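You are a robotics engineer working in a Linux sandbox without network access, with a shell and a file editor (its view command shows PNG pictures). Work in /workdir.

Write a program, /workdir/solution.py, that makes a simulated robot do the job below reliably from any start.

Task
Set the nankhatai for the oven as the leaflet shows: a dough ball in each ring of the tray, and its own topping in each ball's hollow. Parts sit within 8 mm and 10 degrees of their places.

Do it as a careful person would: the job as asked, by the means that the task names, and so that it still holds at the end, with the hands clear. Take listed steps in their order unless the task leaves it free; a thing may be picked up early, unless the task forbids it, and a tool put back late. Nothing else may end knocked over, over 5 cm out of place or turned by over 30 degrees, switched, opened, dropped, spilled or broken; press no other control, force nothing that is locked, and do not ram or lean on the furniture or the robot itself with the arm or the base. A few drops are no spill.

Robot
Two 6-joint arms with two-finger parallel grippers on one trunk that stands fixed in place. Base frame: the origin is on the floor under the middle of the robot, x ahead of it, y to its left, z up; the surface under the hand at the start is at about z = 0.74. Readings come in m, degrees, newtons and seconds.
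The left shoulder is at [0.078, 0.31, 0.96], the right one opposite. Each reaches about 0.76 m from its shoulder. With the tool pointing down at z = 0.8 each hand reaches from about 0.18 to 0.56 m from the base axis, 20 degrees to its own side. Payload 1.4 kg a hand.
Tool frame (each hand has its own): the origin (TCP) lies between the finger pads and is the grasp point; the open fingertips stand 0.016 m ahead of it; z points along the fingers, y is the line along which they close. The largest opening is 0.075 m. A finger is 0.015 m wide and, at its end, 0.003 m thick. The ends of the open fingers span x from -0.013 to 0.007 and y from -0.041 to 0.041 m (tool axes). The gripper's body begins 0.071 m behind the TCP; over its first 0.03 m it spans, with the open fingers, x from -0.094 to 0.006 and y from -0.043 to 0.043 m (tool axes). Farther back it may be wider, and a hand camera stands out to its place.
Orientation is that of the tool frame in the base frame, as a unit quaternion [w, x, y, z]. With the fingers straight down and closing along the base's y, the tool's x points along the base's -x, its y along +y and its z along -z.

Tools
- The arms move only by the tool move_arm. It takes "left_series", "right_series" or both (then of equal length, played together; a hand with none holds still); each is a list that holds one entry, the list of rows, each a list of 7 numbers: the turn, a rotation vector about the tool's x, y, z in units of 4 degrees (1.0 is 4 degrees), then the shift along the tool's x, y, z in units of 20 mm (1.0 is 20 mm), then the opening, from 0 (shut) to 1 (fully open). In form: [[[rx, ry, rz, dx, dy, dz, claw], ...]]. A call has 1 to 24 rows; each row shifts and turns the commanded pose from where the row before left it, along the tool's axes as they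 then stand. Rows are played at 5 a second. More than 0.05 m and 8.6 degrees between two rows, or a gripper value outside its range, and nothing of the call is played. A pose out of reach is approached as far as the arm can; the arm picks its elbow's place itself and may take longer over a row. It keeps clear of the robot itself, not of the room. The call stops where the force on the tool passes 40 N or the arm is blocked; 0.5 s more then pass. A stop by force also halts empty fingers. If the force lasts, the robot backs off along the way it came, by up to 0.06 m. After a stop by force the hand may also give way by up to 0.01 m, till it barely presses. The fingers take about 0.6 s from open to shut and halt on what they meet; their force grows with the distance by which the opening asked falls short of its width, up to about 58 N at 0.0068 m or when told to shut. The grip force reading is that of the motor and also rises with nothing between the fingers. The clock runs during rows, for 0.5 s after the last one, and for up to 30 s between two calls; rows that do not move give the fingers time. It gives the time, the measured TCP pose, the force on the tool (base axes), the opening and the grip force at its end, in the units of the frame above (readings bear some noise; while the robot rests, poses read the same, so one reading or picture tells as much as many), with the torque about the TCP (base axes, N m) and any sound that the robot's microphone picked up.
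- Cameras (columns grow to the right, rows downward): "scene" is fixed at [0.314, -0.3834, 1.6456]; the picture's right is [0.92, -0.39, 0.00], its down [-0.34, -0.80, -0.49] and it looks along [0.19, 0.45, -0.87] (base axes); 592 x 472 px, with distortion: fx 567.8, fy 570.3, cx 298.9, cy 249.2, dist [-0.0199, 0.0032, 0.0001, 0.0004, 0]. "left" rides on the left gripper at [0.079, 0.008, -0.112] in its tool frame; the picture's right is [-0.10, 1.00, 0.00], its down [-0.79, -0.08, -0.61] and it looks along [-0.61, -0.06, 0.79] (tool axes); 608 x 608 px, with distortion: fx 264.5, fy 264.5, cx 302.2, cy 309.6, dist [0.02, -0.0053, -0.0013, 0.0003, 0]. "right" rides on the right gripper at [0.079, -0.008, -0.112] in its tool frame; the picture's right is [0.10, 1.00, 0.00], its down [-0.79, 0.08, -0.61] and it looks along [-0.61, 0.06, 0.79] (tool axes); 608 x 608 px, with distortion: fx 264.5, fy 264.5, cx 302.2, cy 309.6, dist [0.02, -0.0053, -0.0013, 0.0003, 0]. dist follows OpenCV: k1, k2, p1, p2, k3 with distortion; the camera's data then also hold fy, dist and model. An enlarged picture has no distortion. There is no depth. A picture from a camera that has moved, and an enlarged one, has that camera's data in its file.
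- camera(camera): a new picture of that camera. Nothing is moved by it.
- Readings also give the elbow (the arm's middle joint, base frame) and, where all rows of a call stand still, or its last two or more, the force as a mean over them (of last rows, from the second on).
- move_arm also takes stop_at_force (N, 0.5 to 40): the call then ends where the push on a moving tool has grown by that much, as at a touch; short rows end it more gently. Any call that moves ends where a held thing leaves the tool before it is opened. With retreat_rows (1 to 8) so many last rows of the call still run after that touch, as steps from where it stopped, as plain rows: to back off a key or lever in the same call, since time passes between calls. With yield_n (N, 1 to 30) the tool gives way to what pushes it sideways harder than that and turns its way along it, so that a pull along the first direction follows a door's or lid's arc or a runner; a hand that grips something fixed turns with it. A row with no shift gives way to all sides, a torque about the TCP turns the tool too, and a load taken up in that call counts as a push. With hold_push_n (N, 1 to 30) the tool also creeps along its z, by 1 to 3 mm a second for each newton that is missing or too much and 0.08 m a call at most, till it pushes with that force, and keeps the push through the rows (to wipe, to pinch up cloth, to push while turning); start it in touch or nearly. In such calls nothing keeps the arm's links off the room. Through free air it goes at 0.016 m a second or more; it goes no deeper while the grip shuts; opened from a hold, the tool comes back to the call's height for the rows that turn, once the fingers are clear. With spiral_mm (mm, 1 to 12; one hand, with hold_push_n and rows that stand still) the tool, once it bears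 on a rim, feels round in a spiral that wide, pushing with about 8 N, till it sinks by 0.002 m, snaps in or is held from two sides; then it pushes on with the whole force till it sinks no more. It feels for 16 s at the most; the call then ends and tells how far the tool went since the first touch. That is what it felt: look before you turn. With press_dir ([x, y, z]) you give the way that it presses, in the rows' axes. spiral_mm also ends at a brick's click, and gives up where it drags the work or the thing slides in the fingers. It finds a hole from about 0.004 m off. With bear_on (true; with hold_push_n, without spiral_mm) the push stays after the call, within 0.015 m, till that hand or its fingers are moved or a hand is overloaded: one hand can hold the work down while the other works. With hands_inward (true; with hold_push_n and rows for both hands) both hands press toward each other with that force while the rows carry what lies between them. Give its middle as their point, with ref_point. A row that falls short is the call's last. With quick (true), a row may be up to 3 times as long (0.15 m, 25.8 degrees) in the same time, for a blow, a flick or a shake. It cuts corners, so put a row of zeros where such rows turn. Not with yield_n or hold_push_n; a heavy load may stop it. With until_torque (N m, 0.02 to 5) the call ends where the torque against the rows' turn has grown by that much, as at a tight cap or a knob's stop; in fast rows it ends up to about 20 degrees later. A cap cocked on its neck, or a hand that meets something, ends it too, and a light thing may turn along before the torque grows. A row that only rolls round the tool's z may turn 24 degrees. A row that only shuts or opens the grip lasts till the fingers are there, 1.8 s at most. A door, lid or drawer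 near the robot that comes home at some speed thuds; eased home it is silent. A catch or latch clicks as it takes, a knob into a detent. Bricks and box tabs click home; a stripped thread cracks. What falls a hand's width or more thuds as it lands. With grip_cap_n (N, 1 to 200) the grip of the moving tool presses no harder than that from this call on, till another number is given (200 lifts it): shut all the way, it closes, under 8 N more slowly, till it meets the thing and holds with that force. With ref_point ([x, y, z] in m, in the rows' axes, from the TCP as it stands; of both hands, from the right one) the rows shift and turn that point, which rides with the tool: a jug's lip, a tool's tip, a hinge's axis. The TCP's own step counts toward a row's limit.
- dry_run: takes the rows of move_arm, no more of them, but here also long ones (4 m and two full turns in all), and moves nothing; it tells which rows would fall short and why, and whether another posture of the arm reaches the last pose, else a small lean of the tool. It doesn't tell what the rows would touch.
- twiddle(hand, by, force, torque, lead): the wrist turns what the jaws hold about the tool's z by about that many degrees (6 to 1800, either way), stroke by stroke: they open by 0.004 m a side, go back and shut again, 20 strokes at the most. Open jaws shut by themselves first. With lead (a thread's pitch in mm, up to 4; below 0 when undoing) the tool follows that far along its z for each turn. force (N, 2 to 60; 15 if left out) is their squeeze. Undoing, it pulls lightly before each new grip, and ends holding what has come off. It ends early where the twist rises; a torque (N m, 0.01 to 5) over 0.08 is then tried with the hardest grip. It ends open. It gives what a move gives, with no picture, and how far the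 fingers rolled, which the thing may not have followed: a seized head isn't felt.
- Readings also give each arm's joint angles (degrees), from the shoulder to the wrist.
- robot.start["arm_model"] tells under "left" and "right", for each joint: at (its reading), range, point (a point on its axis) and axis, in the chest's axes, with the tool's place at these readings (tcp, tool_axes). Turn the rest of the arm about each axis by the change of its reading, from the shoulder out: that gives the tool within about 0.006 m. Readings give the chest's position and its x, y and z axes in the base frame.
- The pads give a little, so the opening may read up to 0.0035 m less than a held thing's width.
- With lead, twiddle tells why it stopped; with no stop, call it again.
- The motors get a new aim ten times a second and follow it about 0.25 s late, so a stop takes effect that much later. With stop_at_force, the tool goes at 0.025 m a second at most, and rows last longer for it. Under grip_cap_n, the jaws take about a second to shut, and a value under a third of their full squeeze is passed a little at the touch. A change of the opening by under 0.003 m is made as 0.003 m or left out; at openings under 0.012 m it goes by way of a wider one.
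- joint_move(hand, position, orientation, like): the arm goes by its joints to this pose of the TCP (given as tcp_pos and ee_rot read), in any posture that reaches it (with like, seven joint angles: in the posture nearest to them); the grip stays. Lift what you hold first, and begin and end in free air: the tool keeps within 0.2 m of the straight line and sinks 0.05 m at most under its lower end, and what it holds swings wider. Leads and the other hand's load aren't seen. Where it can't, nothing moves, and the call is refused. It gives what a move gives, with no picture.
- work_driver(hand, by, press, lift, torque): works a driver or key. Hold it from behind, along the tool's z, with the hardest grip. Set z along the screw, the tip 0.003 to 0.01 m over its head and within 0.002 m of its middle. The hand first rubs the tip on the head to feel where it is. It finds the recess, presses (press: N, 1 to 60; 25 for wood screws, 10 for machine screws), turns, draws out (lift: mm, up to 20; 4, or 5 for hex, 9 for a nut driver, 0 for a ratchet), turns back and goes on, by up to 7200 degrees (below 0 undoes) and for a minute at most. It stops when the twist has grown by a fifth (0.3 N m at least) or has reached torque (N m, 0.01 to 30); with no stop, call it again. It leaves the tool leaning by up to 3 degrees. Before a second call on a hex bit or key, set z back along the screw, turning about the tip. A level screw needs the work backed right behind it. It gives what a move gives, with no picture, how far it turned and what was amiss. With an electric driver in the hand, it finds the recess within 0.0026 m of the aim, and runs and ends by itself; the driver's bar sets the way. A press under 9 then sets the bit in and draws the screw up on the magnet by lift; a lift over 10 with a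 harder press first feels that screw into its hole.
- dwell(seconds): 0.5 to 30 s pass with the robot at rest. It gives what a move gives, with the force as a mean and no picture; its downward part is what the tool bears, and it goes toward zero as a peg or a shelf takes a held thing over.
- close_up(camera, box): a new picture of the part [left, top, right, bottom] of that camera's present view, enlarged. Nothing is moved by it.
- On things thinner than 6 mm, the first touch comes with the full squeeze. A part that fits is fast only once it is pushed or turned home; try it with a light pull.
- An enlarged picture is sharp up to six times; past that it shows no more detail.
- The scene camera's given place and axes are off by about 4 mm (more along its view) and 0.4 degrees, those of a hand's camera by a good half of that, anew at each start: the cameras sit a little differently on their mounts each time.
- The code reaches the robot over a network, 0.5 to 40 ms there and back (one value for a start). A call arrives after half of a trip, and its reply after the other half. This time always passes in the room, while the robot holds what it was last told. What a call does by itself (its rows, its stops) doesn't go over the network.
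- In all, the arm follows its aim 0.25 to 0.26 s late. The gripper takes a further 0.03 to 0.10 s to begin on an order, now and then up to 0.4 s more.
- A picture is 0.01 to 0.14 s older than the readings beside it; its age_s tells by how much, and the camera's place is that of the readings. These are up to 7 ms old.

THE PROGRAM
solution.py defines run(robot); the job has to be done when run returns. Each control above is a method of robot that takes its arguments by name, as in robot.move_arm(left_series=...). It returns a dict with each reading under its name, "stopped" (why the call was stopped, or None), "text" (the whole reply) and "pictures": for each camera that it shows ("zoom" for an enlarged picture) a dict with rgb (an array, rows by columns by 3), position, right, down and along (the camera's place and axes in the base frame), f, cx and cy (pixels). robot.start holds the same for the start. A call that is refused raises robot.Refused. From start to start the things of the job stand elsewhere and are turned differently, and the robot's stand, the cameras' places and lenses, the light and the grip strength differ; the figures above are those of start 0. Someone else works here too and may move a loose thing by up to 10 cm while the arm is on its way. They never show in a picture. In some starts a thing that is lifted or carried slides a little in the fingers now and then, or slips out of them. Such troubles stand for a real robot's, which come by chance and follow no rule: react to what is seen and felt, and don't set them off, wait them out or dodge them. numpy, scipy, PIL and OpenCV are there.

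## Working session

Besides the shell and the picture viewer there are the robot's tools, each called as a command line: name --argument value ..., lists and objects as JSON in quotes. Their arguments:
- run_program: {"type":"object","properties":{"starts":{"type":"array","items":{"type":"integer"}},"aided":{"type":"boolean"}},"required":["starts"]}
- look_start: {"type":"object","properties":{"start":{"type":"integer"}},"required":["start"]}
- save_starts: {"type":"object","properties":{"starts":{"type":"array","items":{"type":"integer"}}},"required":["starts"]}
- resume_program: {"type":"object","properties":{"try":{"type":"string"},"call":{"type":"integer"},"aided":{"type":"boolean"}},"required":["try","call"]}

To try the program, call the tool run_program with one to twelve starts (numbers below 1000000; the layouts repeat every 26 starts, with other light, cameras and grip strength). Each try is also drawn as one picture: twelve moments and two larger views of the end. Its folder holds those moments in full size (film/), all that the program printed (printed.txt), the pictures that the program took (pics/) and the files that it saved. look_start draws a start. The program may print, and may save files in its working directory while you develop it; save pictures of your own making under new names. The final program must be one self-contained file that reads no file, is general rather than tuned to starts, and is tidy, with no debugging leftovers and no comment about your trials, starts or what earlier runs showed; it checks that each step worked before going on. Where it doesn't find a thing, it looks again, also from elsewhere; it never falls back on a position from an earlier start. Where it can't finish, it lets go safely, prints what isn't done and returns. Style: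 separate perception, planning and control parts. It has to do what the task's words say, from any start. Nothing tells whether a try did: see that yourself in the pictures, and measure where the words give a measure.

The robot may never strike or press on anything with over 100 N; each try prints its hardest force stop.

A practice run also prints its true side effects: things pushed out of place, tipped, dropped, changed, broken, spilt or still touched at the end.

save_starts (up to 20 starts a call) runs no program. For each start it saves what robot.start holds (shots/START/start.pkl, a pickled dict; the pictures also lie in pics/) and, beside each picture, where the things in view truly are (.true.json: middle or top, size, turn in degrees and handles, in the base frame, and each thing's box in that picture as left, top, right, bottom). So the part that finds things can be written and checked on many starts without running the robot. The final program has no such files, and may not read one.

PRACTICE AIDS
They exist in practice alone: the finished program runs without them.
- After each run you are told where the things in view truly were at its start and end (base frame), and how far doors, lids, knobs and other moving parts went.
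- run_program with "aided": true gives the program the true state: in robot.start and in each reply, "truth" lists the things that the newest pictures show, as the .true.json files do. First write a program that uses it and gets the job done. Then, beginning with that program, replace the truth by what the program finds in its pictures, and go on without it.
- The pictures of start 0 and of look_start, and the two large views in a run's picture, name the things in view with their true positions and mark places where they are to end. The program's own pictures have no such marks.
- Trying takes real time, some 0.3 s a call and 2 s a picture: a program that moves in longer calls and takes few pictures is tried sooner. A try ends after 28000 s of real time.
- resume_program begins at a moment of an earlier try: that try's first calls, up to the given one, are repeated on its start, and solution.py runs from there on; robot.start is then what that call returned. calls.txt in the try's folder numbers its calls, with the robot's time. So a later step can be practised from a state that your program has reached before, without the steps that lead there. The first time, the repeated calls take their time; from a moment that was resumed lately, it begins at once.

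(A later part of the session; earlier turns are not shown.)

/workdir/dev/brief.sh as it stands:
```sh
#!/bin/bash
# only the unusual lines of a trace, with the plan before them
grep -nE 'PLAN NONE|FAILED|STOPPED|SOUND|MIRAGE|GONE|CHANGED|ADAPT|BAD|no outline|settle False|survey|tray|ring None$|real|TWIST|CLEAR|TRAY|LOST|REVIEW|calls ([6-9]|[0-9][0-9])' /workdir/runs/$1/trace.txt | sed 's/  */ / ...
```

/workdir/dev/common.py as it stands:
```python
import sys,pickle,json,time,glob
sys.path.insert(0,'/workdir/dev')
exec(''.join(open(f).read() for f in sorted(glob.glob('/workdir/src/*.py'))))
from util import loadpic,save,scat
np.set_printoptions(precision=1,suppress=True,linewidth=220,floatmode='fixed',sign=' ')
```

run_program --starts '[174,175,176,177,178,179,180,181,182,183,184,185]'

```text
start 174: the program ran to its end; ended at 1664 s after 892 calls; force stops 0; side effects: none; picture: runs/037_start174/film.png
truly, at the start (base frame, m): lined oven tray middle [0.548, 0.07, 0.746], turned -87.0 degrees; cardamom dough ball middle [0.55, 0.343, 0.756], turned 74.0 degrees; whole almond middle [0.433, -0.113, 0.752], turned -45.0 degrees; cardamom dough ball middle [0.609, 0.262, 0.756], turned -179.0 degrees; whole almond middle [0.509, -0.275, 0.752], turned -146.0 degrees; cardamom dough ball middle [0.43, 0.473, 0.756], turned 162.0 degrees; whole almond middle [0.543, -0.206, 0.752], turned -159.0 degrees; rose dough ball middle [0.439, 0.298, 0.756], turned 75.0 degrees; candied cherry middle [0.502, -0.186, 0.755], turned -130.0 degrees; rose dough ball middle [0.535, 0.444, 0.756], turned -90.0 degrees; candied cherry middle [0.433, -0.282, 0.755], turned -49.0 degrees; rose dough ball middle [0.609, 0.37, 0.756], turned -90.0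 degrees; candied cherry middle [0.57, -0.294, 0.755], turned -4.0 degrees; cocoa dough ball middle [0.647, 0.473, 0.756], turned -150.0 degrees; pistachio kernel middle [0.585, -0.112, 0.753], turned -170.0 degrees; cocoa dough ball middle [0.422, 0.364, 0.756], turned -154.0 degrees
truly, at the end (base frame, m): lined oven tray middle [0.548, 0.07, 0.746], turned -87.0 degrees; cardamom dough ball middle [0.616, 0.075, 0.752], turned -12.0 degrees; whole almond middle [0.612, 0.157, 0.762], turned -87.0 degrees; cardamom dough ball middle [0.62, -0.012, 0.752], turned -160.0 degrees; whole almond middle [0.621, -0.011, 0.762], turned -87.0 degrees; cardamom dough ball middle [0.612, 0.159, 0.752], turned 136.0 degrees; whole almond middle [0.619, 0.075, 0.762], turned -87.0 degrees; rose dough ball middle [0.543, 0.156, 0.752], turned -132.0 degrees; candied cherry middle [0.553, -0.016, 0.764], turned 173.0 degrees; rose dough ball middle [0.548, 0.069, 0.752], turned 3.0 degrees; candied cherry middle [0.544, 0.156, 0.764], turned -122.0 degrees; rose dough ball middle [0.553, -0.015, 0.752], turned -145.0 degrees; candied cherry middle [0.548, 0.069, 0.764], turned 75.0 degrees; cocoa dough ball middle [0.484, -0.018, 0.752], turned 151.0 degrees; pistachio kernel middle [0.484, -0.02, 0.762], turned -88.0 degrees; cocoa dough ball middle [0.474, 0.151, 0.752], turned -166.0 degrees
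all parts are in place

start 175: the program ran to its end; ended at 2084 s after 1107 calls; force stops 0; side effects: none; picture: runs/037_start175/film.png
truly, at the start (base frame, m): lined oven tray middle [0.54, 0.075, 0.746], turned -90.0 degrees; cardamom dough ball middle [0.487, 0.379, 0.756], turned 160.0 degrees; whole almond middle [0.44, -0.323, 0.744], turned 2.0 degrees; cardamom dough ball middle [0.594, 0.275, 0.756], turned -77.0 degrees; cardamom dough ball middle [0.467, 0.478, 0.756], turned 71.0 degrees; whole almond middle [0.463, -0.124, 0.752], turned 1.0 degrees; rose dough ball middle [0.423, 0.283, 0.756], turned -118.0 degrees; candied cherry middle [0.47, -0.217, 0.755], turned -21.0 degrees; rose dough ball middle [0.535, 0.444, 0.756], turned -90.0 degrees; candied cherry middle [0.511, -0.259, 0.755], turned -170.0 degrees; rose dough ball middle [0.582, 0.346, 0.756], turned 52.0 degrees; candied cherry middle [0.612, -0.187, 0.755], turned -2.0 degrees; cocoa dough ball middle [0.648, 0.432, 0.756], turned -104.0 degrees; pistachio kernel middle [0.503, -0.096, 0.745], turned 177.0 degrees; cocoa dough ball middle [0.416, 0.369, 0.755], turned -175.0 degrees; pistachio kernel middle [0.609, -0.097, 0.748], turned -54.0 degrees
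truly, at the end (base frame, m): lined oven tray middle [0.54, 0.075, 0.746], turned -90.0 degrees; cardamom dough ball middle [0.606, 0.075, 0.752], turned 58.0 degrees; whole almond middle [0.609, 0.162, 0.762], turned -91.0 degrees; cardamom dough ball middle [0.608, -0.011, 0.752], turned -134.0 degrees; whole almond middle [0.607, 0.075, 0.762], turned -90.0 degrees; cardamom dough ball middle [0.608, 0.161, 0.752], turned 58.0 degrees; whole almond middle [0.607, -0.01, 0.762], turned -90.0 degrees; rose dough ball middle [0.54, -0.011, 0.752], turned -180.0 degrees; candied cherry middle [0.541, 0.075, 0.764], turned -21.0 degrees; rose dough ball middle [0.54, 0.074, 0.752], turned -112.0 degrees; candied cherry middle [0.54, 0.161, 0.764], turned -90.0 degrees; rose dough ball middle [0.54, 0.16, 0.752], turned 23.0 degrees; candied cherry middle [0.541, -0.01, 0.764], turned 13.0 degrees; cocoa dough ball middle [0.472, -0.01, 0.752], turned -166.0 degrees; pistachio kernel middle [0.472, 0.159, 0.762], turned -89.0 degrees; cocoa dough ball middle [0.473, 0.16, 0.752], turned 112.0 degrees
all parts are in place

start 176: the program ran to its end; ended at 1374 s after 723 calls; force stops 0; side effects: none; picture: runs/037_start176/film.png
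truly, at the start (base frame, m): lined oven tray middle [0.513, 0.173, 0.746], turned -89.0 degrees; cardamom dough ball middle [0.535, 0.47, 0.756], turned -90.0 degrees; whole almond middle [0.592, -0.099, 0.752], turned 147.0 degrees; cardamom dough ball middle [0.618, 0.387, 0.756], turned -72.0 degrees; whole almond middle [0.612, -0.134, 0.752], turned 160.0 degrees; cardamom dough ball middle [0.433, 0.557, 0.756], turned -28.0 degrees; whole almond middle [0.49, -0.099, 0.752], turned 7.0 degrees; rose dough ball middle [0.433, 0.408, 0.756], turned 81.0 degrees; candied cherry middle [0.447, -0.115, 0.755], turned 35.0 degrees; rose dough ball middle [0.527, 0.573, 0.756], turned 139.0 degrees; candied cherry middle [0.394, -0.185, 0.748], turned 150.0 degrees; rose dough ball middle [0.609, 0.47, 0.756], turned -90.0 degrees; candied cherry middle [0.527, -0.091, 0.755], turned -114.0 degrees; cocoa dough ball middle [0.609, 0.544, 0.756], turned -90.0 degrees; pistachio kernel middle [0.472, -0.171, 0.753], turned 121.0 degrees; cocoa dough ball middle [0.461, 0.47, 0.756], turned -90.0 degrees
truly, at the end (base frame, m): lined oven tray middle [0.513, 0.173, 0.746], turned -89.0 degrees; cardamom dough ball middle [0.581, 0.175, 0.752], turned -126.0 degrees; whole almond middle [0.578, 0.258, 0.762], turned -89.0 degrees; cardamom dough ball middle [0.58, 0.088, 0.752], turned -150.0 degrees; whole almond middle [0.582, 0.175, 0.762], turned -87.0 degrees; cardamom dough ball middle [0.579, 0.259, 0.752], turned -74.0 degrees; whole almond middle [0.582, 0.088, 0.762], turned -89.0 degrees; rose dough ball middle [0.511, 0.26, 0.752], turned 64.0 degrees; candied cherry middle [0.514, 0.259, 0.764], turned 66.0 degrees; rose dough ball middle [0.511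, 0.173, 0.752], turned -131.0 degrees; candied cherry middle [0.512, 0.172, 0.764], turned -159.0 degrees; rose dough ball middle [0.512, 0.089, 0.752], turned -133.0 degrees; candied cherry middle [0.512, 0.09, 0.764], turned -53.0 degrees; cocoa dough ball middle [0.444, 0.088, 0.752], turned -165.0 degrees; pistachio kernel middle [0.444, 0.089, 0.762], turned -90.0 degrees; cocoa dough ball middle [0.443, 0.258, 0.752], turned -107.0 degrees
all parts are in place

start 177: the program ran to its end; ended at 3573 s after 1655 calls; force stops 0; side effects: none; picture: runs/037_start177/film.png
truly, at the start (base frame, m): lined oven tray middle [0.538, 0.056, 0.746], turned -176.0 degrees; cardamom dough ball middle [0.517, 0.373, 0.756], turned 164.0 degrees; whole almond middle [0.489, -0.287, 0.752], turned 134.0 degrees; cardamom dough ball middle [0.609, 0.296, 0.756], turned -90.0 degrees; whole almond middle [0.582, -0.097, 0.744], turned -29.0 degrees; cardamom dough ball middle [0.447, 0.439, 0.756], turned -176.0 degrees; whole almond middle [0.598, -0.262, 0.752], turned -148.0 degrees; rose dough ball middle [0.422, 0.245, 0.753], turned 115.0 degrees; candied cherry middle [0.549, -0.223, 0.755], turned -168.0 degrees; rose dough ball middle [0.535, 0.444, 0.756], turned -90.0 degrees; candied cherry middle [0.505, -0.082, 0.747], turned 27.0 degrees; rose dough ball middle [0.645, 0.372, 0.756], turned 126.0 degrees; candied cherry middle [0.52, -0.174, 0.755], turned -132.0 degrees; cocoa dough ball middle [0.609, 0.444, 0.756], turned -90.0 degrees; pistachio kernel middle [0.537, -0.136, 0.753], turned -90.0 degrees; cocoa dough ball middle [0.415, 0.342, 0.755], turned 41.0 degrees
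truly, at the end (base frame, m): lined oven tray middle [0.538, 0.056, 0.746], turned -176.0 degrees; cardamom dough ball middle [0.544, -0.012, 0.752], turned 38.0 degrees; whole almond middle [0.458, -0.017, 0.762], turned -176.0 degrees; cardamom dough ball middle [0.629, -0.006, 0.752], turned -97.0 degrees; whole almond middle [0.582, -0.097, 0.744], turned -28.0 degrees; cardamom dough ball middle [0.459, -0.019, 0.752], turned 130.0 degrees; whole almond middle [0.544, -0.011, 0.762], turned -177.0 degrees; rose dough ball middle [0.453, 0.048, 0.752], turned 98.0 degrees; candied cherry middle [0.626, 0.061, 0.764], turned 152.0 degrees; rose dough ball middle [0.538, 0.055, 0.752], turned -145.0 degrees; candied cherry middle [0.452, 0.052, 0.764], turned -159.0 degrees; rose dough ball middle [0.625, 0.062, 0.752], turned 118.0 degrees; candied cherry middle [0.538, 0.057, 0.764], turned -82.0 degrees; cocoa dough ball middle [0.617, 0.131, 0.752], turned -99.0 degrees; pistachio kernel middle [0.448, 0.116, 0.762], turned -176.0 degrees; cocoa dough ball middle [0.45, 0.115, 0.752], turned 124.0 degrees
not in place: 1 almond

start 178: the program ran to its end; ended at 1747 s after 929 calls; force stops 0; side effects: none; picture: runs/037_start178/film.png
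truly, at the start (base frame, m): lined oven tray middle [0.544, 0.225, 0.746], turned -89.0 degrees; cardamom dough ball middle [0.524, 0.516, 0.756], turned -21.0 degrees; whole almond middle [0.617, 0.038, 0.746], turned 94.0 degrees; cardamom dough ball middle [0.609, 0.446, 0.756], turned -90.0 degrees; whole almond middle [0.493, -0.176, 0.746], turned 1.0 degrees; cardamom dough ball middle [0.435, 0.587, 0.756], turned -107.0 degrees; whole almond middle [0.612, -0.137, 0.752], turned -169.0 degrees; rose dough ball middle [0.438, 0.439, 0.756], turned 137.0 degrees; candied cherry middle [0.492, 0.052, 0.748], turned 173.0 degrees; rose dough ball middle [0.535, 0.594, 0.756], turned -90.0 degrees; candied cherry middle [0.569, -0.152, 0.755], turned -9.0 degrees; rose dough ball middle [0.591, 0.53, 0.756], turned -60.0 degrees; candied cherry middle [0.451, -0.02, 0.755], turned 124.0 degrees; cocoa dough ball middle [0.615, 0.618, 0.756], turned -84.0 degrees; pistachio kernel middle [0.459, -0.095, 0.753], turned 157.0 degrees; cocoa dough ball middle [0.461, 0.52, 0.756], turned -90.0 degrees
truly, at the end (base frame, m): lined oven tray middle [0.544, 0.225, 0.746], turned -89.0 degrees; cardamom dough ball middle [0.614, 0.226, 0.752], turned -20.0 degrees; whole almond middle [0.61, 0.309, 0.762], turned -87.0 degrees; cardamom dough ball middle [0.616, 0.141, 0.752], turned -124.0 degrees; whole almond middle [0.615, 0.143, 0.762], turned -89.0 degrees; cardamom dough ball middle [0.612, 0.311, 0.752], turned -167.0 degrees; whole almond middle [0.614, 0.227, 0.762], turned -89.0 degrees; rose dough ball middle [0.544, 0.311, 0.752], turned -27.0 degrees; candied cherry middle [0.544, 0.312, 0.764], turned 156.0 degrees; rose dough ball middle [0.545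, 0.225, 0.752], turned -149.0 degrees; candied cherry middle [0.547, 0.14, 0.764], turned -22.0 degrees; rose dough ball middle [0.548, 0.139, 0.752], turned -103.0 degrees; candied cherry middle [0.545, 0.223, 0.764], turned -72.0 degrees; cocoa dough ball middle [0.474, 0.309, 0.752], turned -67.0 degrees; pistachio kernel middle [0.473, 0.309, 0.762], turned -88.0 degrees; cocoa dough ball middle [0.475, 0.223, 0.752], turned 75.0 degrees
all parts are in place

start 179: the program ran to its end; ended at 2595 s after 1317 calls; force stops 0; side effects: none; picture: runs/037_start179/film.png
truly, at the start (base frame, m): lined oven tray middle [0.553, 0.228, 0.746], turned -92.0 degrees; cardamom dough ball middle [0.519, 0.54, 0.756], turned -82.0 degrees; whole almond middle [0.62, -0.002, 0.744], turned 110.0 degrees; cardamom dough ball middle [0.615, 0.461, 0.756], turned -88.0 degrees; whole almond middle [0.491, -0.067, 0.752], turned -52.0 degrees; cardamom dough ball middle [0.414, 0.626, 0.754], turned 99.0 degrees; whole almond middle [0.422, 0.049, 0.744], turned 23.0 degrees; rose dough ball middle [0.448, 0.424, 0.756], turned -74.0 degrees; candied cherry middle [0.49, -0.142, 0.755], turned 104.0 degrees; rose dough ball middle [0.544, 0.619, 0.756], turned 92.0 degrees; candied cherry middle [0.539, -0.041, 0.755], turned 159.0 degrees; rose dough ball middle [0.601, 0.526, 0.756], turned 5.0 degrees; candied cherry middle [0.513, 0.055, 0.747], turned -94.0 degrees; cocoa dough ball middle [0.478, 0.607, 0.756], turned 73.0 degrees; pistachio kernel middle [0.421, -0.041, 0.749], turned 16.0 degrees; cocoa dough ball middle [0.42, 0.484, 0.755], turned -164.0 degrees
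truly, at the end (base frame, m): lined oven tray middle [0.553, 0.228, 0.746], turned -92.0 degrees; cardamom dough ball middle [0.617, 0.226, 0.752], turned -68.0 degrees; whole almond middle [0.623, 0.31, 0.762], turned -92.0 degrees; cardamom dough ball middle [0.618, 0.14, 0.752], turned -149.0 degrees; whole almond middle [0.618, 0.226, 0.762], turned -91.0 degrees; cardamom dough ball middle [0.623, 0.311, 0.752], turned -40.0 degrees; whole almond middle [0.618, 0.14, 0.762], turned -92.0 degrees; rose dough ball middle [0.552, 0.229, 0.752], turned -161.0 degrees; candied cherry middle [0.555, 0.313, 0.764], turned 147.0 degrees; rose dough ball middle [0.554, 0.312, 0.752], turned 61.0 degrees; candied cherry middle [0.552, 0.228, 0.764], turned 173.0 degrees; rose dough ball middle [0.552, 0.142, 0.752], turned -57.0 degrees; candied cherry middle [0.552, 0.142, 0.764], turned -35.0 degrees; cocoa dough ball middle [0.487, 0.313, 0.752], turned 100.0 degrees; pistachio kernel middle [0.487, 0.312, 0.762], turned -92.0 degrees; cocoa dough ball middle [0.483, 0.147, 0.752], turned 130.0 degrees
all parts are in place

start 180: the program ran to its end; ended at 1865 s after 969 calls; force stops 0; side effects: none; picture: runs/037_start180/film.png
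truly, at the start (base frame, m): lined oven tray middle [0.514, 0.167, 0.746], turned -92.0 degrees; cardamom dough ball middle [0.536, 0.472, 0.756], turned -94.0 degrees; whole almond middle [0.628, -0.153, 0.746], turned 110.0 degrees; cardamom dough ball middle [0.651, 0.404, 0.755], turned -177.0 degrees; whole almond middle [0.565, -0.153, 0.752], turned 180.0 degrees; cardamom dough ball middle [0.419, 0.544, 0.754], turned 114.0 degrees; whole almond middle [0.529, -0.06, 0.752], turned 2.0 degrees; rose dough ball middle [0.456, 0.404, 0.756], turned -94.0 degrees; candied cherry middle [0.404, -0.175, 0.747], turned 12.0 degrees; rose dough ball middle [0.541, 0.546, 0.756], turned -94.0 degrees; candied cherry middle [0.436, -0.11, 0.755], turned 2.0 degrees; rose dough ball middle [0.609, 0.467, 0.756], turned -94.0 degrees; candied cherry middle [0.399, -0.035, 0.747], turned -18.0 degrees; cocoa dough ball middle [0.65, 0.54, 0.756], turned 110.0 degrees; pistachio kernel middle [0.561, -0.015, 0.753], turned -112.0 degrees; cocoa dough ball middle [0.462, 0.478, 0.756], turned -94.0 degrees
truly, at the end (base frame, m): lined oven tray middle [0.514, 0.167, 0.746], turned -92.0 degrees; cardamom dough ball middle [0.582, 0.166, 0.752], turned -80.0 degrees; whole almond middle [0.585, 0.166, 0.762], turned -92.0 degrees; cardamom dough ball middle [0.576, 0.082, 0.752], turned 155.0 degrees; whole almond middle [0.585, 0.25, 0.762], turned -91.0 degrees; cardamom dough ball middle [0.584, 0.25, 0.752], turned 14.0 degrees; whole almond middle [0.577, 0.083, 0.762], turned -91.0 degrees; rose dough ball middle [0.516, 0.253, 0.752], turned 125.0 degrees; candied cherry middle [0.51, 0.085, 0.764], turned 115.0 degrees; rose dough ball middle [0.513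, 0.168, 0.752], turned -126.0 degrees; candied cherry middle [0.516, 0.253, 0.764], turned 30.0 degrees; rose dough ball middle [0.512, 0.082, 0.752], turned -141.0 degrees; candied cherry middle [0.513, 0.168, 0.764], turned 18.0 degrees; cocoa dough ball middle [0.442, 0.085, 0.752], turned 32.0 degrees; pistachio kernel middle [0.444, 0.085, 0.762], turned -92.0 degrees; cocoa dough ball middle [0.449, 0.254, 0.752], turned -98.0 degrees
all parts are in place

start 181: the program ran to its end; ended at 1584 s after 852 calls; force stops 0; side effects: none; picture: runs/037_start181/film.png
truly, at the start (base frame, m): lined oven tray middle [0.541, 0.177, 0.746], turned -89.0 degrees; cardamom dough ball middle [0.525, 0.465, 0.756], turned 103.0 degrees; whole almond middle [0.485, -0.199, 0.75], turned 144.0 degrees; cardamom dough ball middle [0.596, 0.398, 0.756], turned -141.0 degrees; whole almond middle [0.517, -0.202, 0.746], turned 166.0 degrees; cardamom dough ball middle [0.461, 0.544, 0.756], turned -90.0 degrees; whole almond middle [0.418, -0.14, 0.744], turned 86.0 degrees; rose dough ball middle [0.455, 0.364, 0.756], turned 104.0 degrees; candied cherry middle [0.592, -0.041, 0.755], turned -115.0 degrees; rose dough ball middle [0.535, 0.544, 0.756], turned -90.0 degrees; candied cherry middle [0.524, -0.037, 0.755], turned 143.0 degrees; rose dough ball middle [0.609, 0.47, 0.756], turned -90.0 degrees; candied cherry middle [0.505, -0.138, 0.755], turned -148.0 degrees; cocoa dough ball middle [0.618, 0.555, 0.756], turned 127.0 degrees; pistachio kernel middle [0.422, -0.04, 0.745], turned -100.0 degrees; cocoa dough ball middle [0.461, 0.47, 0.756], turned -90.0 degrees
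truly, at the end (base frame, m): lined oven tray middle [0.541, 0.177, 0.746], turned -89.0 degrees; cardamom dough ball middle [0.61, 0.177, 0.752], turned 117.0 degrees; whole almond middle [0.613, 0.179, 0.762], turned -83.0 degrees; cardamom dough ball middle [0.61, 0.092, 0.752], turned 160.0 degrees; whole almond middle [0.608, 0.091, 0.762], turned -85.0 degrees; cardamom dough ball middle [0.608, 0.262, 0.752], turned -151.0 degrees; whole almond middle [0.607, 0.263, 0.762], turned -89.0 degrees; rose dough ball middle [0.54, 0.263, 0.752], turned 88.0 degrees; candied cherry middle [0.541, 0.179, 0.764], turned -115.0 degrees; rose dough ball middle [0.541, 0.177, 0.752], turned 0.0 degrees; candied cherry middle [0.542, 0.264, 0.764], turned -170.0 degrees; rose dough ball middle [0.543, 0.091, 0.752], turned -106.0 degrees; candied cherry middle [0.542, 0.092, 0.764], turned -132.0 degrees; cocoa dough ball middle [0.475, 0.092, 0.752], turned 69.0 degrees; pistachio kernel middle [0.47, 0.26, 0.762], turned -87.0 degrees; cocoa dough ball middle [0.473, 0.26, 0.752], turned 74.0 degrees
all parts are in place

start 182: the program ran to its end; ended at 1638 s after 858 calls; force stops 0; side effects: none; picture: runs/037_start182/film.png
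truly, at the start (base frame, m): lined oven tray middle [0.54, 0.125, 0.746], turned -90.0 degrees; cardamom dough ball middle [0.559, 0.423, 0.756], turned -103.0 degrees; whole almond middle [0.571, -0.084, 0.752], turned 41.0 degrees; cardamom dough ball middle [0.618, 0.346, 0.756], turned -93.0 degrees; whole almond middle [0.409, -0.155, 0.744], turned -99.0 degrees; cardamom dough ball middle [0.478, 0.502, 0.756], turned -93.0 degrees; whole almond middle [0.423, -0.051, 0.746], turned -156.0 degrees; rose dough ball middle [0.443, 0.372, 0.756], turned 101.0 degrees; candied cherry middle [0.478, -0.162, 0.755], turned -5.0 degrees; rose dough ball middle [0.552, 0.498, 0.756], turned -93.0 degrees; candied cherry middle [0.554, -0.189, 0.755], turned 127.0 degrees; rose dough ball middle [0.646, 0.417, 0.756], turned -30.0 degrees; candied cherry middle [0.474, -0.039, 0.747], turned -76.0 degrees; cocoa dough ball middle [0.636, 0.514, 0.756], turned 33.0 degrees; pistachio kernel middle [0.454, -0.239, 0.753], turned 23.0 degrees; cocoa dough ball middle [0.474, 0.428, 0.756], turned -93.0 degrees
truly, at the end (base frame, m): lined oven tray middle [0.54, 0.125, 0.746], turned -90.0 degrees; cardamom dough ball middle [0.609, 0.123, 0.752], turned -116.0 degrees; whole almond middle [0.612, 0.04, 0.762], turned -87.0 degrees; cardamom dough ball middle [0.609, 0.21, 0.752], turned -121.0 degrees; whole almond middle [0.605, 0.211, 0.762], turned -92.0 degrees; cardamom dough ball middle [0.609, 0.04, 0.752], turned -166.0 degrees; whole almond middle [0.61, 0.124, 0.762], turned -90.0 degrees; rose dough ball middle [0.54, 0.209, 0.752], turned -110.0 degrees; candied cherry middle [0.541, 0.042, 0.764], turned -23.0 degrees; rose dough ball middle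 [0.539, 0.038, 0.752], turned -169.0 degrees; candied cherry middle [0.54, 0.123, 0.764], turned 169.0 degrees; rose dough ball middle [0.54, 0.123, 0.752], turned -61.0 degrees; candied cherry middle [0.54, 0.21, 0.764], turned 13.0 degrees; cocoa dough ball middle [0.471, 0.039, 0.752], turned -7.0 degrees; pistachio kernel middle [0.47, 0.21, 0.762], turned -91.0 degrees; cocoa dough ball middle [0.472, 0.209, 0.752], turned -124.0 degrees
all parts are in place

start 183: the program ran to its end; ended at 1787 s after 951 calls; force stops 0; side effects: none; picture: runs/037_start183/film.png
truly, at the start (base frame, m): lined oven tray middle [0.532, 0.087, 0.746], turned -90.0 degrees; cardamom dough ball middle [0.538, 0.388, 0.756], turned -93.0 degrees; whole almond middle [0.627, -0.129, 0.746], turned -72.0 degrees; cardamom dough ball middle [0.609, 0.311, 0.756], turned -93.0 degrees; whole almond middle [0.462, -0.116, 0.752], turned 84.0 degrees; cardamom dough ball middle [0.468, 0.465, 0.756], turned -93.0 degrees; whole almond middle [0.423, -0.157, 0.744], turned 96.0 degrees; rose dough ball middle [0.462, 0.283, 0.756], turned -165.0 degrees; candied cherry middle [0.437, -0.192, 0.755], turned -11.0 degrees; rose dough ball middle [0.542, 0.462, 0.756], turned -93.0 degrees; candied cherry middle [0.435, -0.239, 0.755], turned 5.0 degrees; rose dough ball middle [0.626, 0.394, 0.756], turned -87.0 degrees; candied cherry middle [0.511, -0.276, 0.755], turned 30.0 degrees; cocoa dough ball middle [0.615, 0.459, 0.756], turned -93.0 degrees; pistachio kernel middle [0.465, -0.295, 0.753], turned -55.0 degrees; cocoa dough ball middle [0.439, 0.404, 0.756], turned 19.0 degrees
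truly, at the end (base frame, m): lined oven tray middle [0.532, 0.087, 0.746], turned -90.0 degrees; cardamom dough ball middle [0.594, 0.09, 0.752], turned -73.0 degrees; whole almond middle [0.6, 0.001, 0.762], turned -90.0 degrees; cardamom dough ball middle [0.6, 0.001, 0.752], turned -86.0 degrees; cardamom dough ball middle [0.596, 0.171, 0.752], turned 14.0 degrees; whole almond middle [0.597, 0.09, 0.762], turned -90.0 degrees; candied cherry middle [0.534, 0.001, 0.764], turned -11.0 degrees; rose dough ball middle [0.53, 0.087, 0.752], turned 12.0 degrees; rose dough ball middle [0.533, 0.001, 0.752], turned -116.0 degrees; candied cherry middle [0.53, 0.089, 0.764], turned 104.0 degrees; cocoa dough ball middle [0.463, 0.002, 0.752], turned -156.0 degrees; pistachio kernel middle [0.465, 0.171, 0.762], turned -90.0 degrees; cocoa dough ball middle [0.465, 0.172, 0.752], turned 47.0 degrees; pistachio kernel middle [0.464, 0.091, 0.762], turned -97.0 degrees; cocoa dough ball middle [0.464, 0.089, 0.752], turned -120.0 degrees; pistachio kernel middle [0.464, 0.003, 0.762], turned -91.0 degrees
all parts are in place

start 184: the program ran to its end; ended at 1448 s after 780 calls; force stops 0; side effects: none; picture: runs/037_start184/film.png
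truly, at the start (base frame, m): lined oven tray middle [0.549, 0.034, 0.746], turned -84.0 degrees; cardamom dough ball middle [0.533, 0.343, 0.756], turned -92.0 degrees; whole almond middle [0.576, -0.149, 0.749], turned -132.0 degrees; cardamom dough ball middle [0.636, 0.237, 0.756], turned -33.0 degrees; whole almond middle [0.459, -0.345, 0.752], turned -107.0 degrees; cardamom dough ball middle [0.463, 0.42, 0.756], turned -92.0 degrees; whole almond middle [0.609, -0.215, 0.752], turned -18.0 degrees; rose dough ball middle [0.464, 0.254, 0.756], turned 167.0 degrees; candied cherry middle [0.399, -0.248, 0.747], turned 70.0 degrees; rose dough ball middle [0.537, 0.417, 0.756], turned -92.0 degrees; candied cherry middle [0.571, -0.203, 0.755], turned -46.0 degrees; rose dough ball middle [0.625, 0.327, 0.756], turned 38.0 degrees; candied cherry middle [0.392, -0.19, 0.749], turned -101.0 degrees; cocoa dough ball middle [0.611, 0.414, 0.756], turned -92.0 degrees; pistachio kernel middle [0.489, -0.167, 0.753], turned -23.0 degrees; cocoa dough ball middle [0.438, 0.354, 0.756], turned 89.0 degrees
truly, at the end (base frame, m): lined oven tray middle [0.549, 0.034, 0.746], turned -84.0 degrees; cardamom dough ball middle [0.616, 0.041, 0.752], turned -131.0 degrees; whole almond middle [0.609, 0.125, 0.762], turned -82.0 degrees; cardamom dough ball middle [0.626, -0.043, 0.752], turned -28.0 degrees; whole almond middle [0.628, -0.043, 0.762], turned -83.0 degrees; cardamom dough ball middle [0.607, 0.126, 0.752], turned -102.0 degrees; whole almond middle [0.62, 0.041, 0.762], turned -91.0 degrees; rose dough ball middle [0.539, 0.12, 0.752], turned 139.0 degrees; candied cherry middle [0.542, 0.12, 0.764], turned 34.0 degrees; rose dough ball middle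 [0.548, 0.033, 0.752], turned 168.0 degrees; candied cherry middle [0.561, -0.051, 0.764], turned -24.0 degrees; rose dough ball middle [0.559, -0.051, 0.752], turned 58.0 degrees; candied cherry middle [0.546, 0.033, 0.764], turned -83.0 degrees; cocoa dough ball middle [0.49, -0.058, 0.752], turned -144.0 degrees; pistachio kernel middle [0.489, -0.058, 0.762], turned -83.0 degrees; cocoa dough ball middle [0.472, 0.11, 0.752], turned 139.0 degrees
all parts are in place

start 185: the program ran to its end; ended at 1805 s after 953 calls; force stops 0; side effects: none; picture: runs/037_start185/film.png
truly, at the start (base frame, m): lined oven tray middle [0.547, 0.12, 0.746], turned -89.0 degrees; cardamom dough ball middle [0.535, 0.421, 0.756], turned -90.0 degrees; whole almond middle [0.507, -0.142, 0.752], turned 55.0 degrees; cardamom dough ball middle [0.593, 0.333, 0.756], turned 11.0 degrees; whole almond middle [0.594, -0.152, 0.752], turned 146.0 degrees; cardamom dough ball middle [0.473, 0.51, 0.756], turned 2.0 degrees; whole almond middle [0.61, -0.113, 0.752], turned 166.0 degrees; rose dough ball middle [0.471, 0.341, 0.756], turned 69.0 degrees; candied cherry middle [0.431, -0.204, 0.755], turned 36.0 degrees; rose dough ball middle [0.535, 0.495, 0.756], turned -90.0 degrees; candied cherry middle [0.528, -0.069, 0.755], turned -11.0 degrees; rose dough ball middle [0.631, 0.408, 0.756], turned -108.0 degrees; cocoa dough ball middle [0.623, 0.497, 0.756], turned -40.0 degrees; pistachio kernel middle [0.506, -0.287, 0.745], turned -1.0 degrees; cocoa dough ball middle [0.415, 0.413, 0.755], turned 135.0 degrees; pistachio kernel middle [0.638, -0.069, 0.745], turned -118.0 degrees
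truly, at the end (base frame, m): lined oven tray middle [0.547, 0.12, 0.746], turned -89.0 degrees; cardamom dough ball middle [0.614, 0.12, 0.752], turned 179.0 degrees; whole almond middle [0.611, 0.205, 0.762], turned -88.0 degrees; cardamom dough ball middle [0.614, 0.038, 0.752], turned 28.0 degrees; whole almond middle [0.614, 0.121, 0.762], turned -90.0 degrees; cardamom dough ball middle [0.612, 0.204, 0.752], turned -75.0 degrees; whole almond middle [0.616, 0.037, 0.762], turned -91.0 degrees; rose dough ball middle [0.545, 0.204, 0.752], turned -99.0 degrees; candied cherry middle [0.547, 0.121, 0.764], turned 97.0 degrees; rose dough ball middle [0.546, 0.12, 0.752], turned 0.0 degrees; candied cherry middle [0.546, 0.035, 0.764], turned 20.0 degrees; rose dough ball middle [0.546, 0.036, 0.752], turned -120.0 degrees; candied cherry middle [0.545, 0.204, 0.764], turned 101.0 degrees; cocoa dough ball middle [0.478, 0.034, 0.752], turned -88.0 degrees; pistachio kernel middle [0.478, 0.118, 0.762], turned -90.0 degrees; cocoa dough ball middle [0.478, 0.203, 0.752], turned -132.0 degrees
all parts are in place
```

```bash
cd /workdir; cp -r src src_bak_037; dev/brief.sh 037_start177 200 | head -150
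```

```text
1:[3 5s] tray [ 542.4 54.9 744.0] t0 yaw-175
4:[51 106s] tray [ 542.4 54.9 744.0] t0 yaw-175
5:[76 148s] survey False [[192.0, 192.0], [229.0, 216.0]] rose(537,443)0.93 coco(539,295)0.92 coco(613,444)0.92 rose(428,247)0.92 card(520,372)0.92 card(613,295)0.92 rose(653,374)0.91 coco(421,338)0.9
25:[116 245s] hold [ 0.0 0.0 0.0] [ 0.0 0.0 0.0] BAD,BAD w36.9/1.7N t0 
28:[124 258s] hold [ 4.3 -2.1 -2.4] [-1.4 -2.9 0.2] BAD,ok w36.9/1.3N t3 
31:[133 274s] inspect cardamom [543.1 -11.3 752.5] t0 yaw-103 17 PLACE off [-4.7 1.6 0.0] turn 0.0 ring None
62:[200 407s] hold [ 0.0 0.0 0.0] [ 0.0 0.0 0.0] BAD,BAD w37.2/1.8N t18 
64:[205 412s] hold [ 0.0 0.0 0.0] [ 0.0 0.0 0.0] BAD,BAD w37.2/1.2N t7 
65:[208 416s] hold [ 0.0 0.0 0.0] [ 0.0 0.0 0.0] BAD,BAD w37.2/1.7N t0 
101:[292 572s] hold [ 0.0 0.0 0.0] [ 0.0 0.0 0.0] BAD,BAD w38.0/0.0N t25 
103:[297 579s] hold [ 0.5 3.8 -4.5] [-5.8 1.1 0.5] BAD,ok w38.0/0.5N t26 
104:[301 590s] hold [ 0.0 0.0 0.0] [ 0.0 0.0 0.0] BAD,BAD w38.0/0.3N t1 
116:[326 633s] hold [-0.0 -0.7 -1.2] [-1.7 0.5 -0.5] BAD,ok w38.4/0.6N t20 
129:[353 678s] hold [ 0.0 0.0 0.0] [ 0.0 0.0 0.0] BAD,BAD w37.2/1.8N t40 
146:[401 767s] PLAN NONE almond
149:[406 778s] PLAN NONE almond
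151:[406 778s] CLEAR pistachio [ 541.0 -137.1 753.0] False
153:[411 791s] PLAN NONE almond
155:[411 791s] CLEAR pistachio [ 541.2 -137.3 753.0] True
162:[425 822s] hold [ 0.0 0.0 0.0] [ 0.0 0.0 0.0] BAD,BAD w10.6/1.3N t0 
166:[433 835s] PLAN NONE almond
168:[461 892s] survey False [[192.0, 192.0], [228.0, 230.0]] almo(602,-263)0.97 pist(426,-171)0.95 pist(615,-222)0.90 cher(509,-85)0.86 cher(523,-176)0.84 cher(552,-225)0.83 card(463,-20)0.91 card(549
170:[467 918s] PLAN NONE almond
180:[489 965s] hold [ 0.0 0.0 0.0] [ 0.0 0.0 0.0] BAD w13.3/3.8N t46 
185:[502 990s] PLAN NONE almond
189:[507 1005s] PLAN NONE almond
192:[534 1059s] survey False [[192.0, 193.0], [229.0, 228.0]] pist(426,-171)0.95 cher(509,-85)0.86 cher(523,-176)0.84 cher(552,-225)0.83 card(463,-20)0.91 card(549,-13)0.92 card(633,-6)0.92 rose(457,4
194:[541 1086s] no outline almond [ 583.5 -422.8 752.5]
195:[544 1091s] no outline almond [ 583.5 -422.8 752.5]
196:[545 1091s] inspect almond [ 583.5 -422.8 752.5] MIRAGE 
197:[545 1091s] PLAN NONE almond
200:[551 1108s] PLAN NONE almond
203:[557 1124s] PLAN NONE almond
206:[562 1140s] PLAN NONE almond
209:[567 1151s] PLAN NONE almond
212:[572 1163s] PLAN NONE almond
215:[577 1178s] PLAN NONE almond
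218:[582 1194s] PLAN NONE almond
221:[587 1211s] PLAN NONE almond
224:[592 1224s] PLAN NONE almond
227:[597 1243s] PLAN NONE almond
230:[602 1257s] PLAN NONE almond
233:[607 1272s] PLAN NONE almond
236:[613 1288s] PLAN NONE almond
239:[618 1303s] PLAN NONE almond
242:[623 1314s] PLAN NONE almond
245:[628 1327s] PLAN NONE almond
248:[660 1394s] survey False [[192.0, 192.0], [229.0, 229.0]] pist(426,-171)0.95 cher(509,-85)0.86 cher(523,-176)0.84 cher(552,-225)0.83 card(463,-20)0.91 card(549,-13)0.92 card(633,-6)0.92 rose(457,4
250:[716 1505s] survey True [[192.0, 192.0], [228.0, 229.0]] pist(426,-171)0.95 cher(509,-85)0.86 cher(523,-176)0.84 cher(552,-225)0.83 card(463,-20)0.91 card(549,-13)0.92 card(633,-6)0.92 rose(457,48
251:[728 1558s] inspect almond [419.5 -56.5 748.0] MIRAGE BAD5,BAD3,BAD6 
252:[730 1564s] no outline almond [ 582.7 -418.8 752.0]
253:[733 1567s] no outline almond [ 582.7 -418.8 752.0]
254:[734 1567s] inspect almond [ 582.7 -418.8 752.0] MIRAGE 
346:[970 2012s] hold [ 3.2 1.2 -0.3] [ 0.9 -5.9 -0.1] BAD,ok w10.3/2.7N t6 
363:[1013 2085s] REVIEW
381:[1048 2123s] PLAN NONE almond
384:[1056 2149s] PLAN NONE almond
387:[1062 2167s] PLAN NONE almond
390:[1067 2183s] PLAN NONE almond
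393:[1072 2200s] PLAN NONE almond
396:[1078 2216s] PLAN NONE almond
399:[1083 2230s] PLAN NONE almond
402:[1088 2243s] PLAN NONE almond
405:[1093 2258s] PLAN NONE almond
408:[1099 2275s] PLAN NONE almond
411:[1104 2286s] PLAN NONE almond
414:[1110 2302s] PLAN NONE almond
417:[1116 2320s] PLAN NONE almond
420:[1121 2336s] PLAN NONE almond
423:[1126 2351s] PLAN NONE almond
426:[1132 2368s] PLAN NONE almond
429:[1137 2379s] PLAN NONE almond
432:[1143 2394s] PLAN NONE almond
435:[1148 2408s] PLAN NONE almond
438:[1154 2424s] PLAN NONE almond
441:[1159 2441s] PLAN NONE almond
444:[1164 2457s] PLAN NONE almond
447:[1169 2470s] PLAN NONE almond
450:[1174 2485s] PLAN NONE almond
454:[1206 2553s] survey False [[193.0, 191.0], [229.0, 228.0]] card(463,-20)0.91 card(549,-13)0.92 card(633,-6)0.92 rose(457,48)0.92 rose(543,55)0.93 rose(629,61)0.91 coco(453,114)0.91 coco(536,125)0.
455:[1215 2588s] no outline almond [421.3 -56.7 748.0]
456:[1218 2593s] no outline almond [421.3 -56.7 748.0]
457:[1219 2593s] inspect almond [421.3 -56.7 748.0] MIRAGE BAD4,BAD0 
458:[1221 2599s] no outline almond [ 629.5 -342.7 752.5]
459:[1224 2603s] no outline almond [ 629.5 -342.7 752.5]
461:[1225 2603s] inspect almond [ 629.5 -342.7 752.5] MIRAGE 
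462:[1227 2607s] no outline almond [ 663.9 -320.9 752.5]
463:[1230 2613s] no outline almond [ 663.9 -320.9 752.5]
464:[1231 2613s] inspect almond [ 663.9 -320.9 752.5] MIRAGE 
466:[1287 2705s] survey True [[191.0, 192.0], [228.0, 229.0]] card(463,-20)0.91 card(549,-13)0.92 card(633,-6)0.92 rose(457,48)0.92 rose(543,55)0.93 rose(629,61)0.91 coco(453,114)0.91 coco(536,125)0.9
467:[1297 2758s] no outline almond [ 402.3 149.3 748.0]
468:[1300 2762s] inspect almond [ 402.3 149.3 748.0] MIRAGE BAD3,BAD5,BAD5 
469:[1303 2773s] no outline almond [ 584.8 -419.7 751.5]
470:[1306 2777s] no outline almond [ 584.8 -419.7 751.5]
471:[1307 2777s] inspect almond [ 584.8 -419.7 751.5] MIRAGE 
472:[1307 2777s] REVIEW
490:[1346 2832s] PLAN NONE almond
493:[1353 2857s] PLAN NONE almond
496:[1358 2873s] PLAN NONE almond
499:[1363 2888s] PLAN NONE almond
502:[1370 2907s] PLAN NONE almond
505:[1375 2924s] PLAN NONE almond
508:[1380 2939s] PLAN NONE almond
511:[1385 2953s] PLAN NONE almond
514:[1391 2971s] PLAN NONE almond
517:[1396 2986s] PLAN NONE almond
520:[1401 3001s] PLAN NONE almond
523:[1407 3019s] PLAN NONE almond
526:[1413 3037s] PLAN NONE almond
529:[1418 3054s] PLAN NONE almond
532:[1423 3066s] PLAN NONE almond
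535:[1429 3082s] PLAN NONE almond
538:[1434 3098s] PLAN NONE almond
541:[1440 3115s] PLAN NONE almond
544:[1445 3127s] PLAN NONE almond
547:[1450 3143s] PLAN NONE almond
550:[1455 3156s] PLAN NONE almond
553:[1461 3176s] PLAN NONE almond
556:[1466 3190s] PLAN NONE almond
559:[1471 3202s] PLAN NONE almond
563:[1503 3268s] survey False [[192.0, 193.0], [229.0, 229.0]] card(463,-20)0.91 card(549,-13)0.92 card(633,-6)0.92 rose(457,48)0.92 rose(543,55)0.93 rose(629,61)0.91 coco(453,114)0.91 coco(536,125)0.
565:[1516 3306s] PLAN NONE almond
567:[1521 3319s] no outline almond [672.2 -34.0 746.8]
568:[1528 3329s] inspect almond [672.2 -34.0 746.8] MIRAGE BAD3,BAD1,BAD0 
570:[1532 3339s] inspect almond [ 403.2 158.6 757.0] GONE 
571:[1535 3349s] no outline almond [ 584.7 -419.5 750.0]
572:[1539 3357s] no outline almond [ 584.7 -419.5 750.0]
573:[1540 3357s] inspect almond [ 584.7 -419.5 750.0] MIRAGE 
574:[1542 3361s] no outline almond [ 627.9 -343.9 751.5]
575:[1545 3365s] no outline almond [ 627.9 -343.9 751.5]
576:[1546 3365s] inspect almond [ 627.9 -343.9 751.5] MIRAGE 
578:[1603 3463s] survey True [[192.0, 191.0], [229.0, 228.0]] card(463,-20)0.91 card(549,-13)0.92 card(633,-6)0.92 rose(457,48)0.92 rose(543,55)0.93 rose(629,61)0.91 coco(453,114)0.91 coco(536,125)0.9
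579:[1615 3519s] inspect almond [ 402.9 151.1 748.0] MIRAGE BAD3,BAD1,BAD0,BAD4 
580:[1617 3524s] no outline almond [ 639.0 181.8 757.0]
582:[1618 3524s] inspect almond [ 639.0 181.8 757.0] GONE 
583:[1618 3524s] REVIEW
601:[1655 3573s] real 4613s cpu 1051s
```

View /workdir/runs/037_start177/film.png

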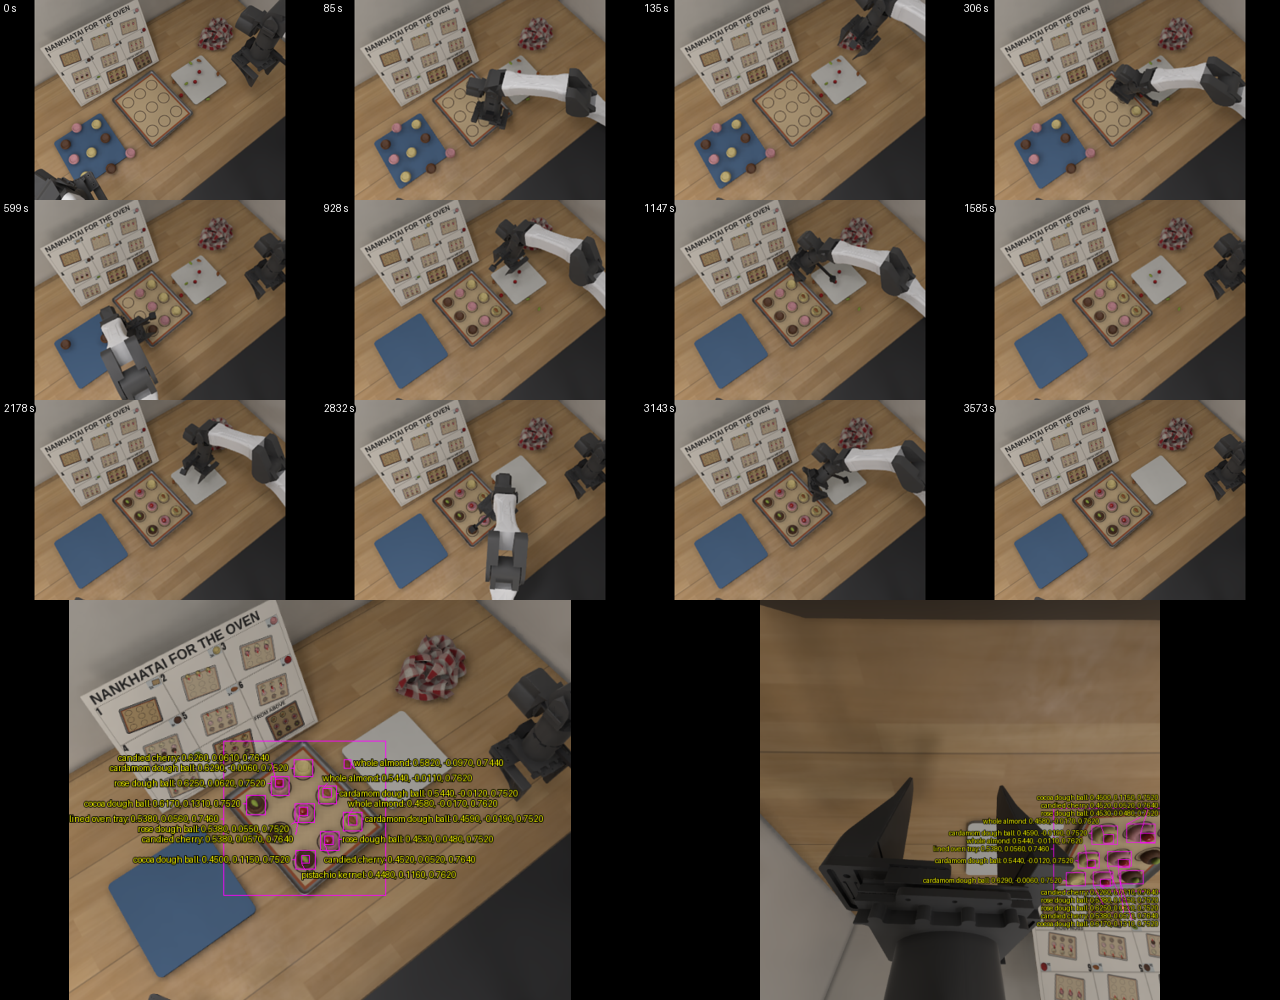

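```bash
cd /workdir; sed -n 143,200p runs/037_start177/trace.txt | cut -c1-220; cd dev; python t_snap.py 037_start177:400-415 037_start177:545-560 | cut -c1-200
```

```text
[390 748s]   opening 20.8 -> 21.3 calls 1 0.9s grip 0.2
[396 756s] inspect almond [462.9 -18.3 762.5] t0 yaw-176 22  PLACE off [-0.1  1.6 -0.0] turn 0.3 ring 2
[401 767s] inspect almond [586.0 -98.1 744.5] t0 yaw-28 17  
[401 767s] PLAN NONE almond
[401 767s] FREEING None
[406 778s] inspect almond [586.9 -98.4 744.5] t0 yaw-28 32  
[406 778s] PLAN NONE almond
[406 778s] FREEING None
[406 778s] CLEAR pistachio [ 541.0 -137.1  753.0] False
[411 791s] inspect pistachio [ 541.2 -137.3  753.0] t0 yaw-90 24  
[411 791s] PLAN NONE almond
[411 791s] FREEING None
[411 791s] CLEAR pistachio [ 541.2 -137.3  753.0] True
[411 791s] PLAN pistachio right w11.4 gap9.0 y-90 p-6 r0 r0.11 -> ring None [ 360.0 -180.0  745.0] t0 yaw120 y120 p-6 r0 drop 0.8 risk 0.37 0.8s
[414 804s]   remeasure pistachio [ 0.6 -0.3 -0.2] ok 
[415 806s]   settle True calls 1 miss [ 0.0 -0.5  0.2] rot [-0.3 -0.3 -0.1] elbow 70 F [-4.0, -0.7, 0.5]
[416 808s]   opening 10.2 -> 10.6 calls 1 1.7s grip 2.1
[417 808s]   hold [ 0.6 -0.1  0.0] [-0.2 -0.6 -1.0] ok w10.6/2.1N t1 
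[421 813s]   hold [ 0.1  0.0 -0.0] [-0.0 -0.1 -0.1] ok w10.6/1.6N t13 
[425 822s]   hold [ 0.0  0.0  0.0] [ 0.0  0.0  0.0] BAD,BAD w10.6/1.3N t0 
[426 825s]   settle True calls 1 miss [-0.4 -0.8 -0.5] rot [-0.2  0.0 -0.1] elbow 126 F [-1.5, -1.3, -0.4]
[427 826s]   opening 18.5 -> 18.6 calls 1 1.0s grip 0.0
[433 835s] inspect pistachio [ 359.9 -180.6  745.0] t0 yaw120 19  
[433 835s] PLAN NONE almond
[433 835s] FREEING None
[461 892s] survey False [[192.0, 192.0], [228.0, 230.0]] almo(602,-263)0.97 pist(426,-171)0.95 pist(615,-222)0.90 cher(509,-85)0.86 cher(523,-176)0.84 cher(552,-225)0.83 card(463,-20)0.91 card(549,-13)0.92 card(633,-6)0.
[467 918s] inspect almond [586.3 -98.0 744.4] t0 yaw-28 20  
[467 918s] PLAN NONE almond
[467 918s] FREEING None
[472 934s] inspect almond [586.6 -98.0 744.2] t0 yaw-28 17  
[475 940s]   observe: gone ['pist(615,-222,753)0.90'] new []
[477 946s] inspect almond [ 603.2 -262.8  752.5] t0 yaw-148 32  
[477 946s] PLAN almond right w13.8 gap9.0 y32 p31 r0 r0.19 -> ring 1 [548.6 -13.2 762.5] t0 yaw-175 y4 p31 r0 drop 2.4 risk 0.35 0.8s
[479 950s]   remeasure almond [-0.5  0.1 -1.0] ok 
[483 957s]   settle True calls 4 miss [ 0.9 -0.0  0.5] rot [ 0.1 -0.3 -0.0] elbow 80 F [-3.3, 0.0, 1.0]
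[484 958s]   opening 12.4 -> 13.3 calls 1 0.9s grip 4.1
[485 958s]   hold [-0.1  0.6  0.4] [ 1.8  0.7  2.5] ok w13.3/4.1N t2 
[489 965s]   hold [ 0.0  0.0  0.0] [ 0.0  0.0  0.0] BAD w13.3/3.8N t46 
[493 973s]   hold [ 0.0  0.1  0.1] [ 0.0 -0.0 -0.1] ok w13.3/4.0N t0 
[495 977s]   settle True calls 2 miss [ 0.7  0.5  0.8] rot [ 0.5  0.3  0.1] elbow 65 F [-3.8, -2.8, 0.3]
[496 978s]   opening 20.8 -> 21.3 calls 1 1.0s grip 0.0
[502 990s] inspect almond [547.4 -12.7 762.5] t0 yaw-177 27  PLACE off [-1.3  0.5 -0.0] turn 1.7 ring 1
[502 990s] PLAN NONE almond
[502 990s] FREEING None
[505 999s]   observe: gone [] new ['pist(563,-180,753)0.92']
[507 1005s] inspect almond [586.8 -98.7 743.3] t0 yaw-28 18  
[507 1005s] PLAN NONE almond
[507 1005s] FREEING None
[534 1059s]   observe: gone [] new ['almo(584,-423,753)0.69']
[534 1059s] survey False [[192.0, 193.0], [229.0, 228.0]] pist(426,-171)0.95 cher(509,-85)0.86 cher(523,-176)0.84 cher(552,-225)0.83 card(463,-20)0.91 card(549,-13)0.92 card(633,-6)0.92 rose(457,48)0.92 rose(543,55)0.93 
[539 1082s] inspect almond [586.3 -98.6 744.1] t0 yaw-28 22  
[541 1086s]    no outline almond [ 583.5 -422.8  752.5]
[544 1091s]    no outline almond [ 583.5 -422.8  752.5]
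[545 1091s] inspect almond [ 583.5 -422.8  752.5] MIRAGE  
[545 1091s] PLAN NONE almond
[545 1091s] FREEING None
[551 1108s] inspect almond [586.6 -98.4 744.5] t0 yaw-28 17  
[551 1108s] PLAN NONE almond
037_start177 401 almond [586.0 -98.1 744.5] t0 yaw-28 edge -7.4
  move None 1.6s
  free None 4.0s
037_start177 406 almond [586.9 -98.4 744.5] t0 yaw-28 edge -7.1
  move None 1.7s
  free None 4.5s
037_start177 411 almond [586.9 -98.4 744.5] t0 yaw-28 edge -7.1
  move None 2.0s
  free None 4.5s
037_start177 411 pistachio [ 541.2 -137.3  753.0] t0 yaw-90 edge 31.8
  move ('right', 'w11.4 gap6.0', 'y90 p34 r0', 'r0.23', np.int64(8), '[ 452.9  114.2  763.0] t0 yaw-175', 'risk 0.42') 1.0s
037_start177 545 almond [586.3 -98.6 744.1] t0 yaw-28 edge -6.9
  move None 1.6s
  free None 4.1s
037_start177 551 almond [586.6 -98.4 744.5] t0 yaw-28 edge -7.1
  move None 1.0s
  free None 5.3s
037_start177 557 almond [586.5 -97.5 744.5] t0 yaw-28 edge -8.0
  move None 1.1s
  free None 3.6s
```

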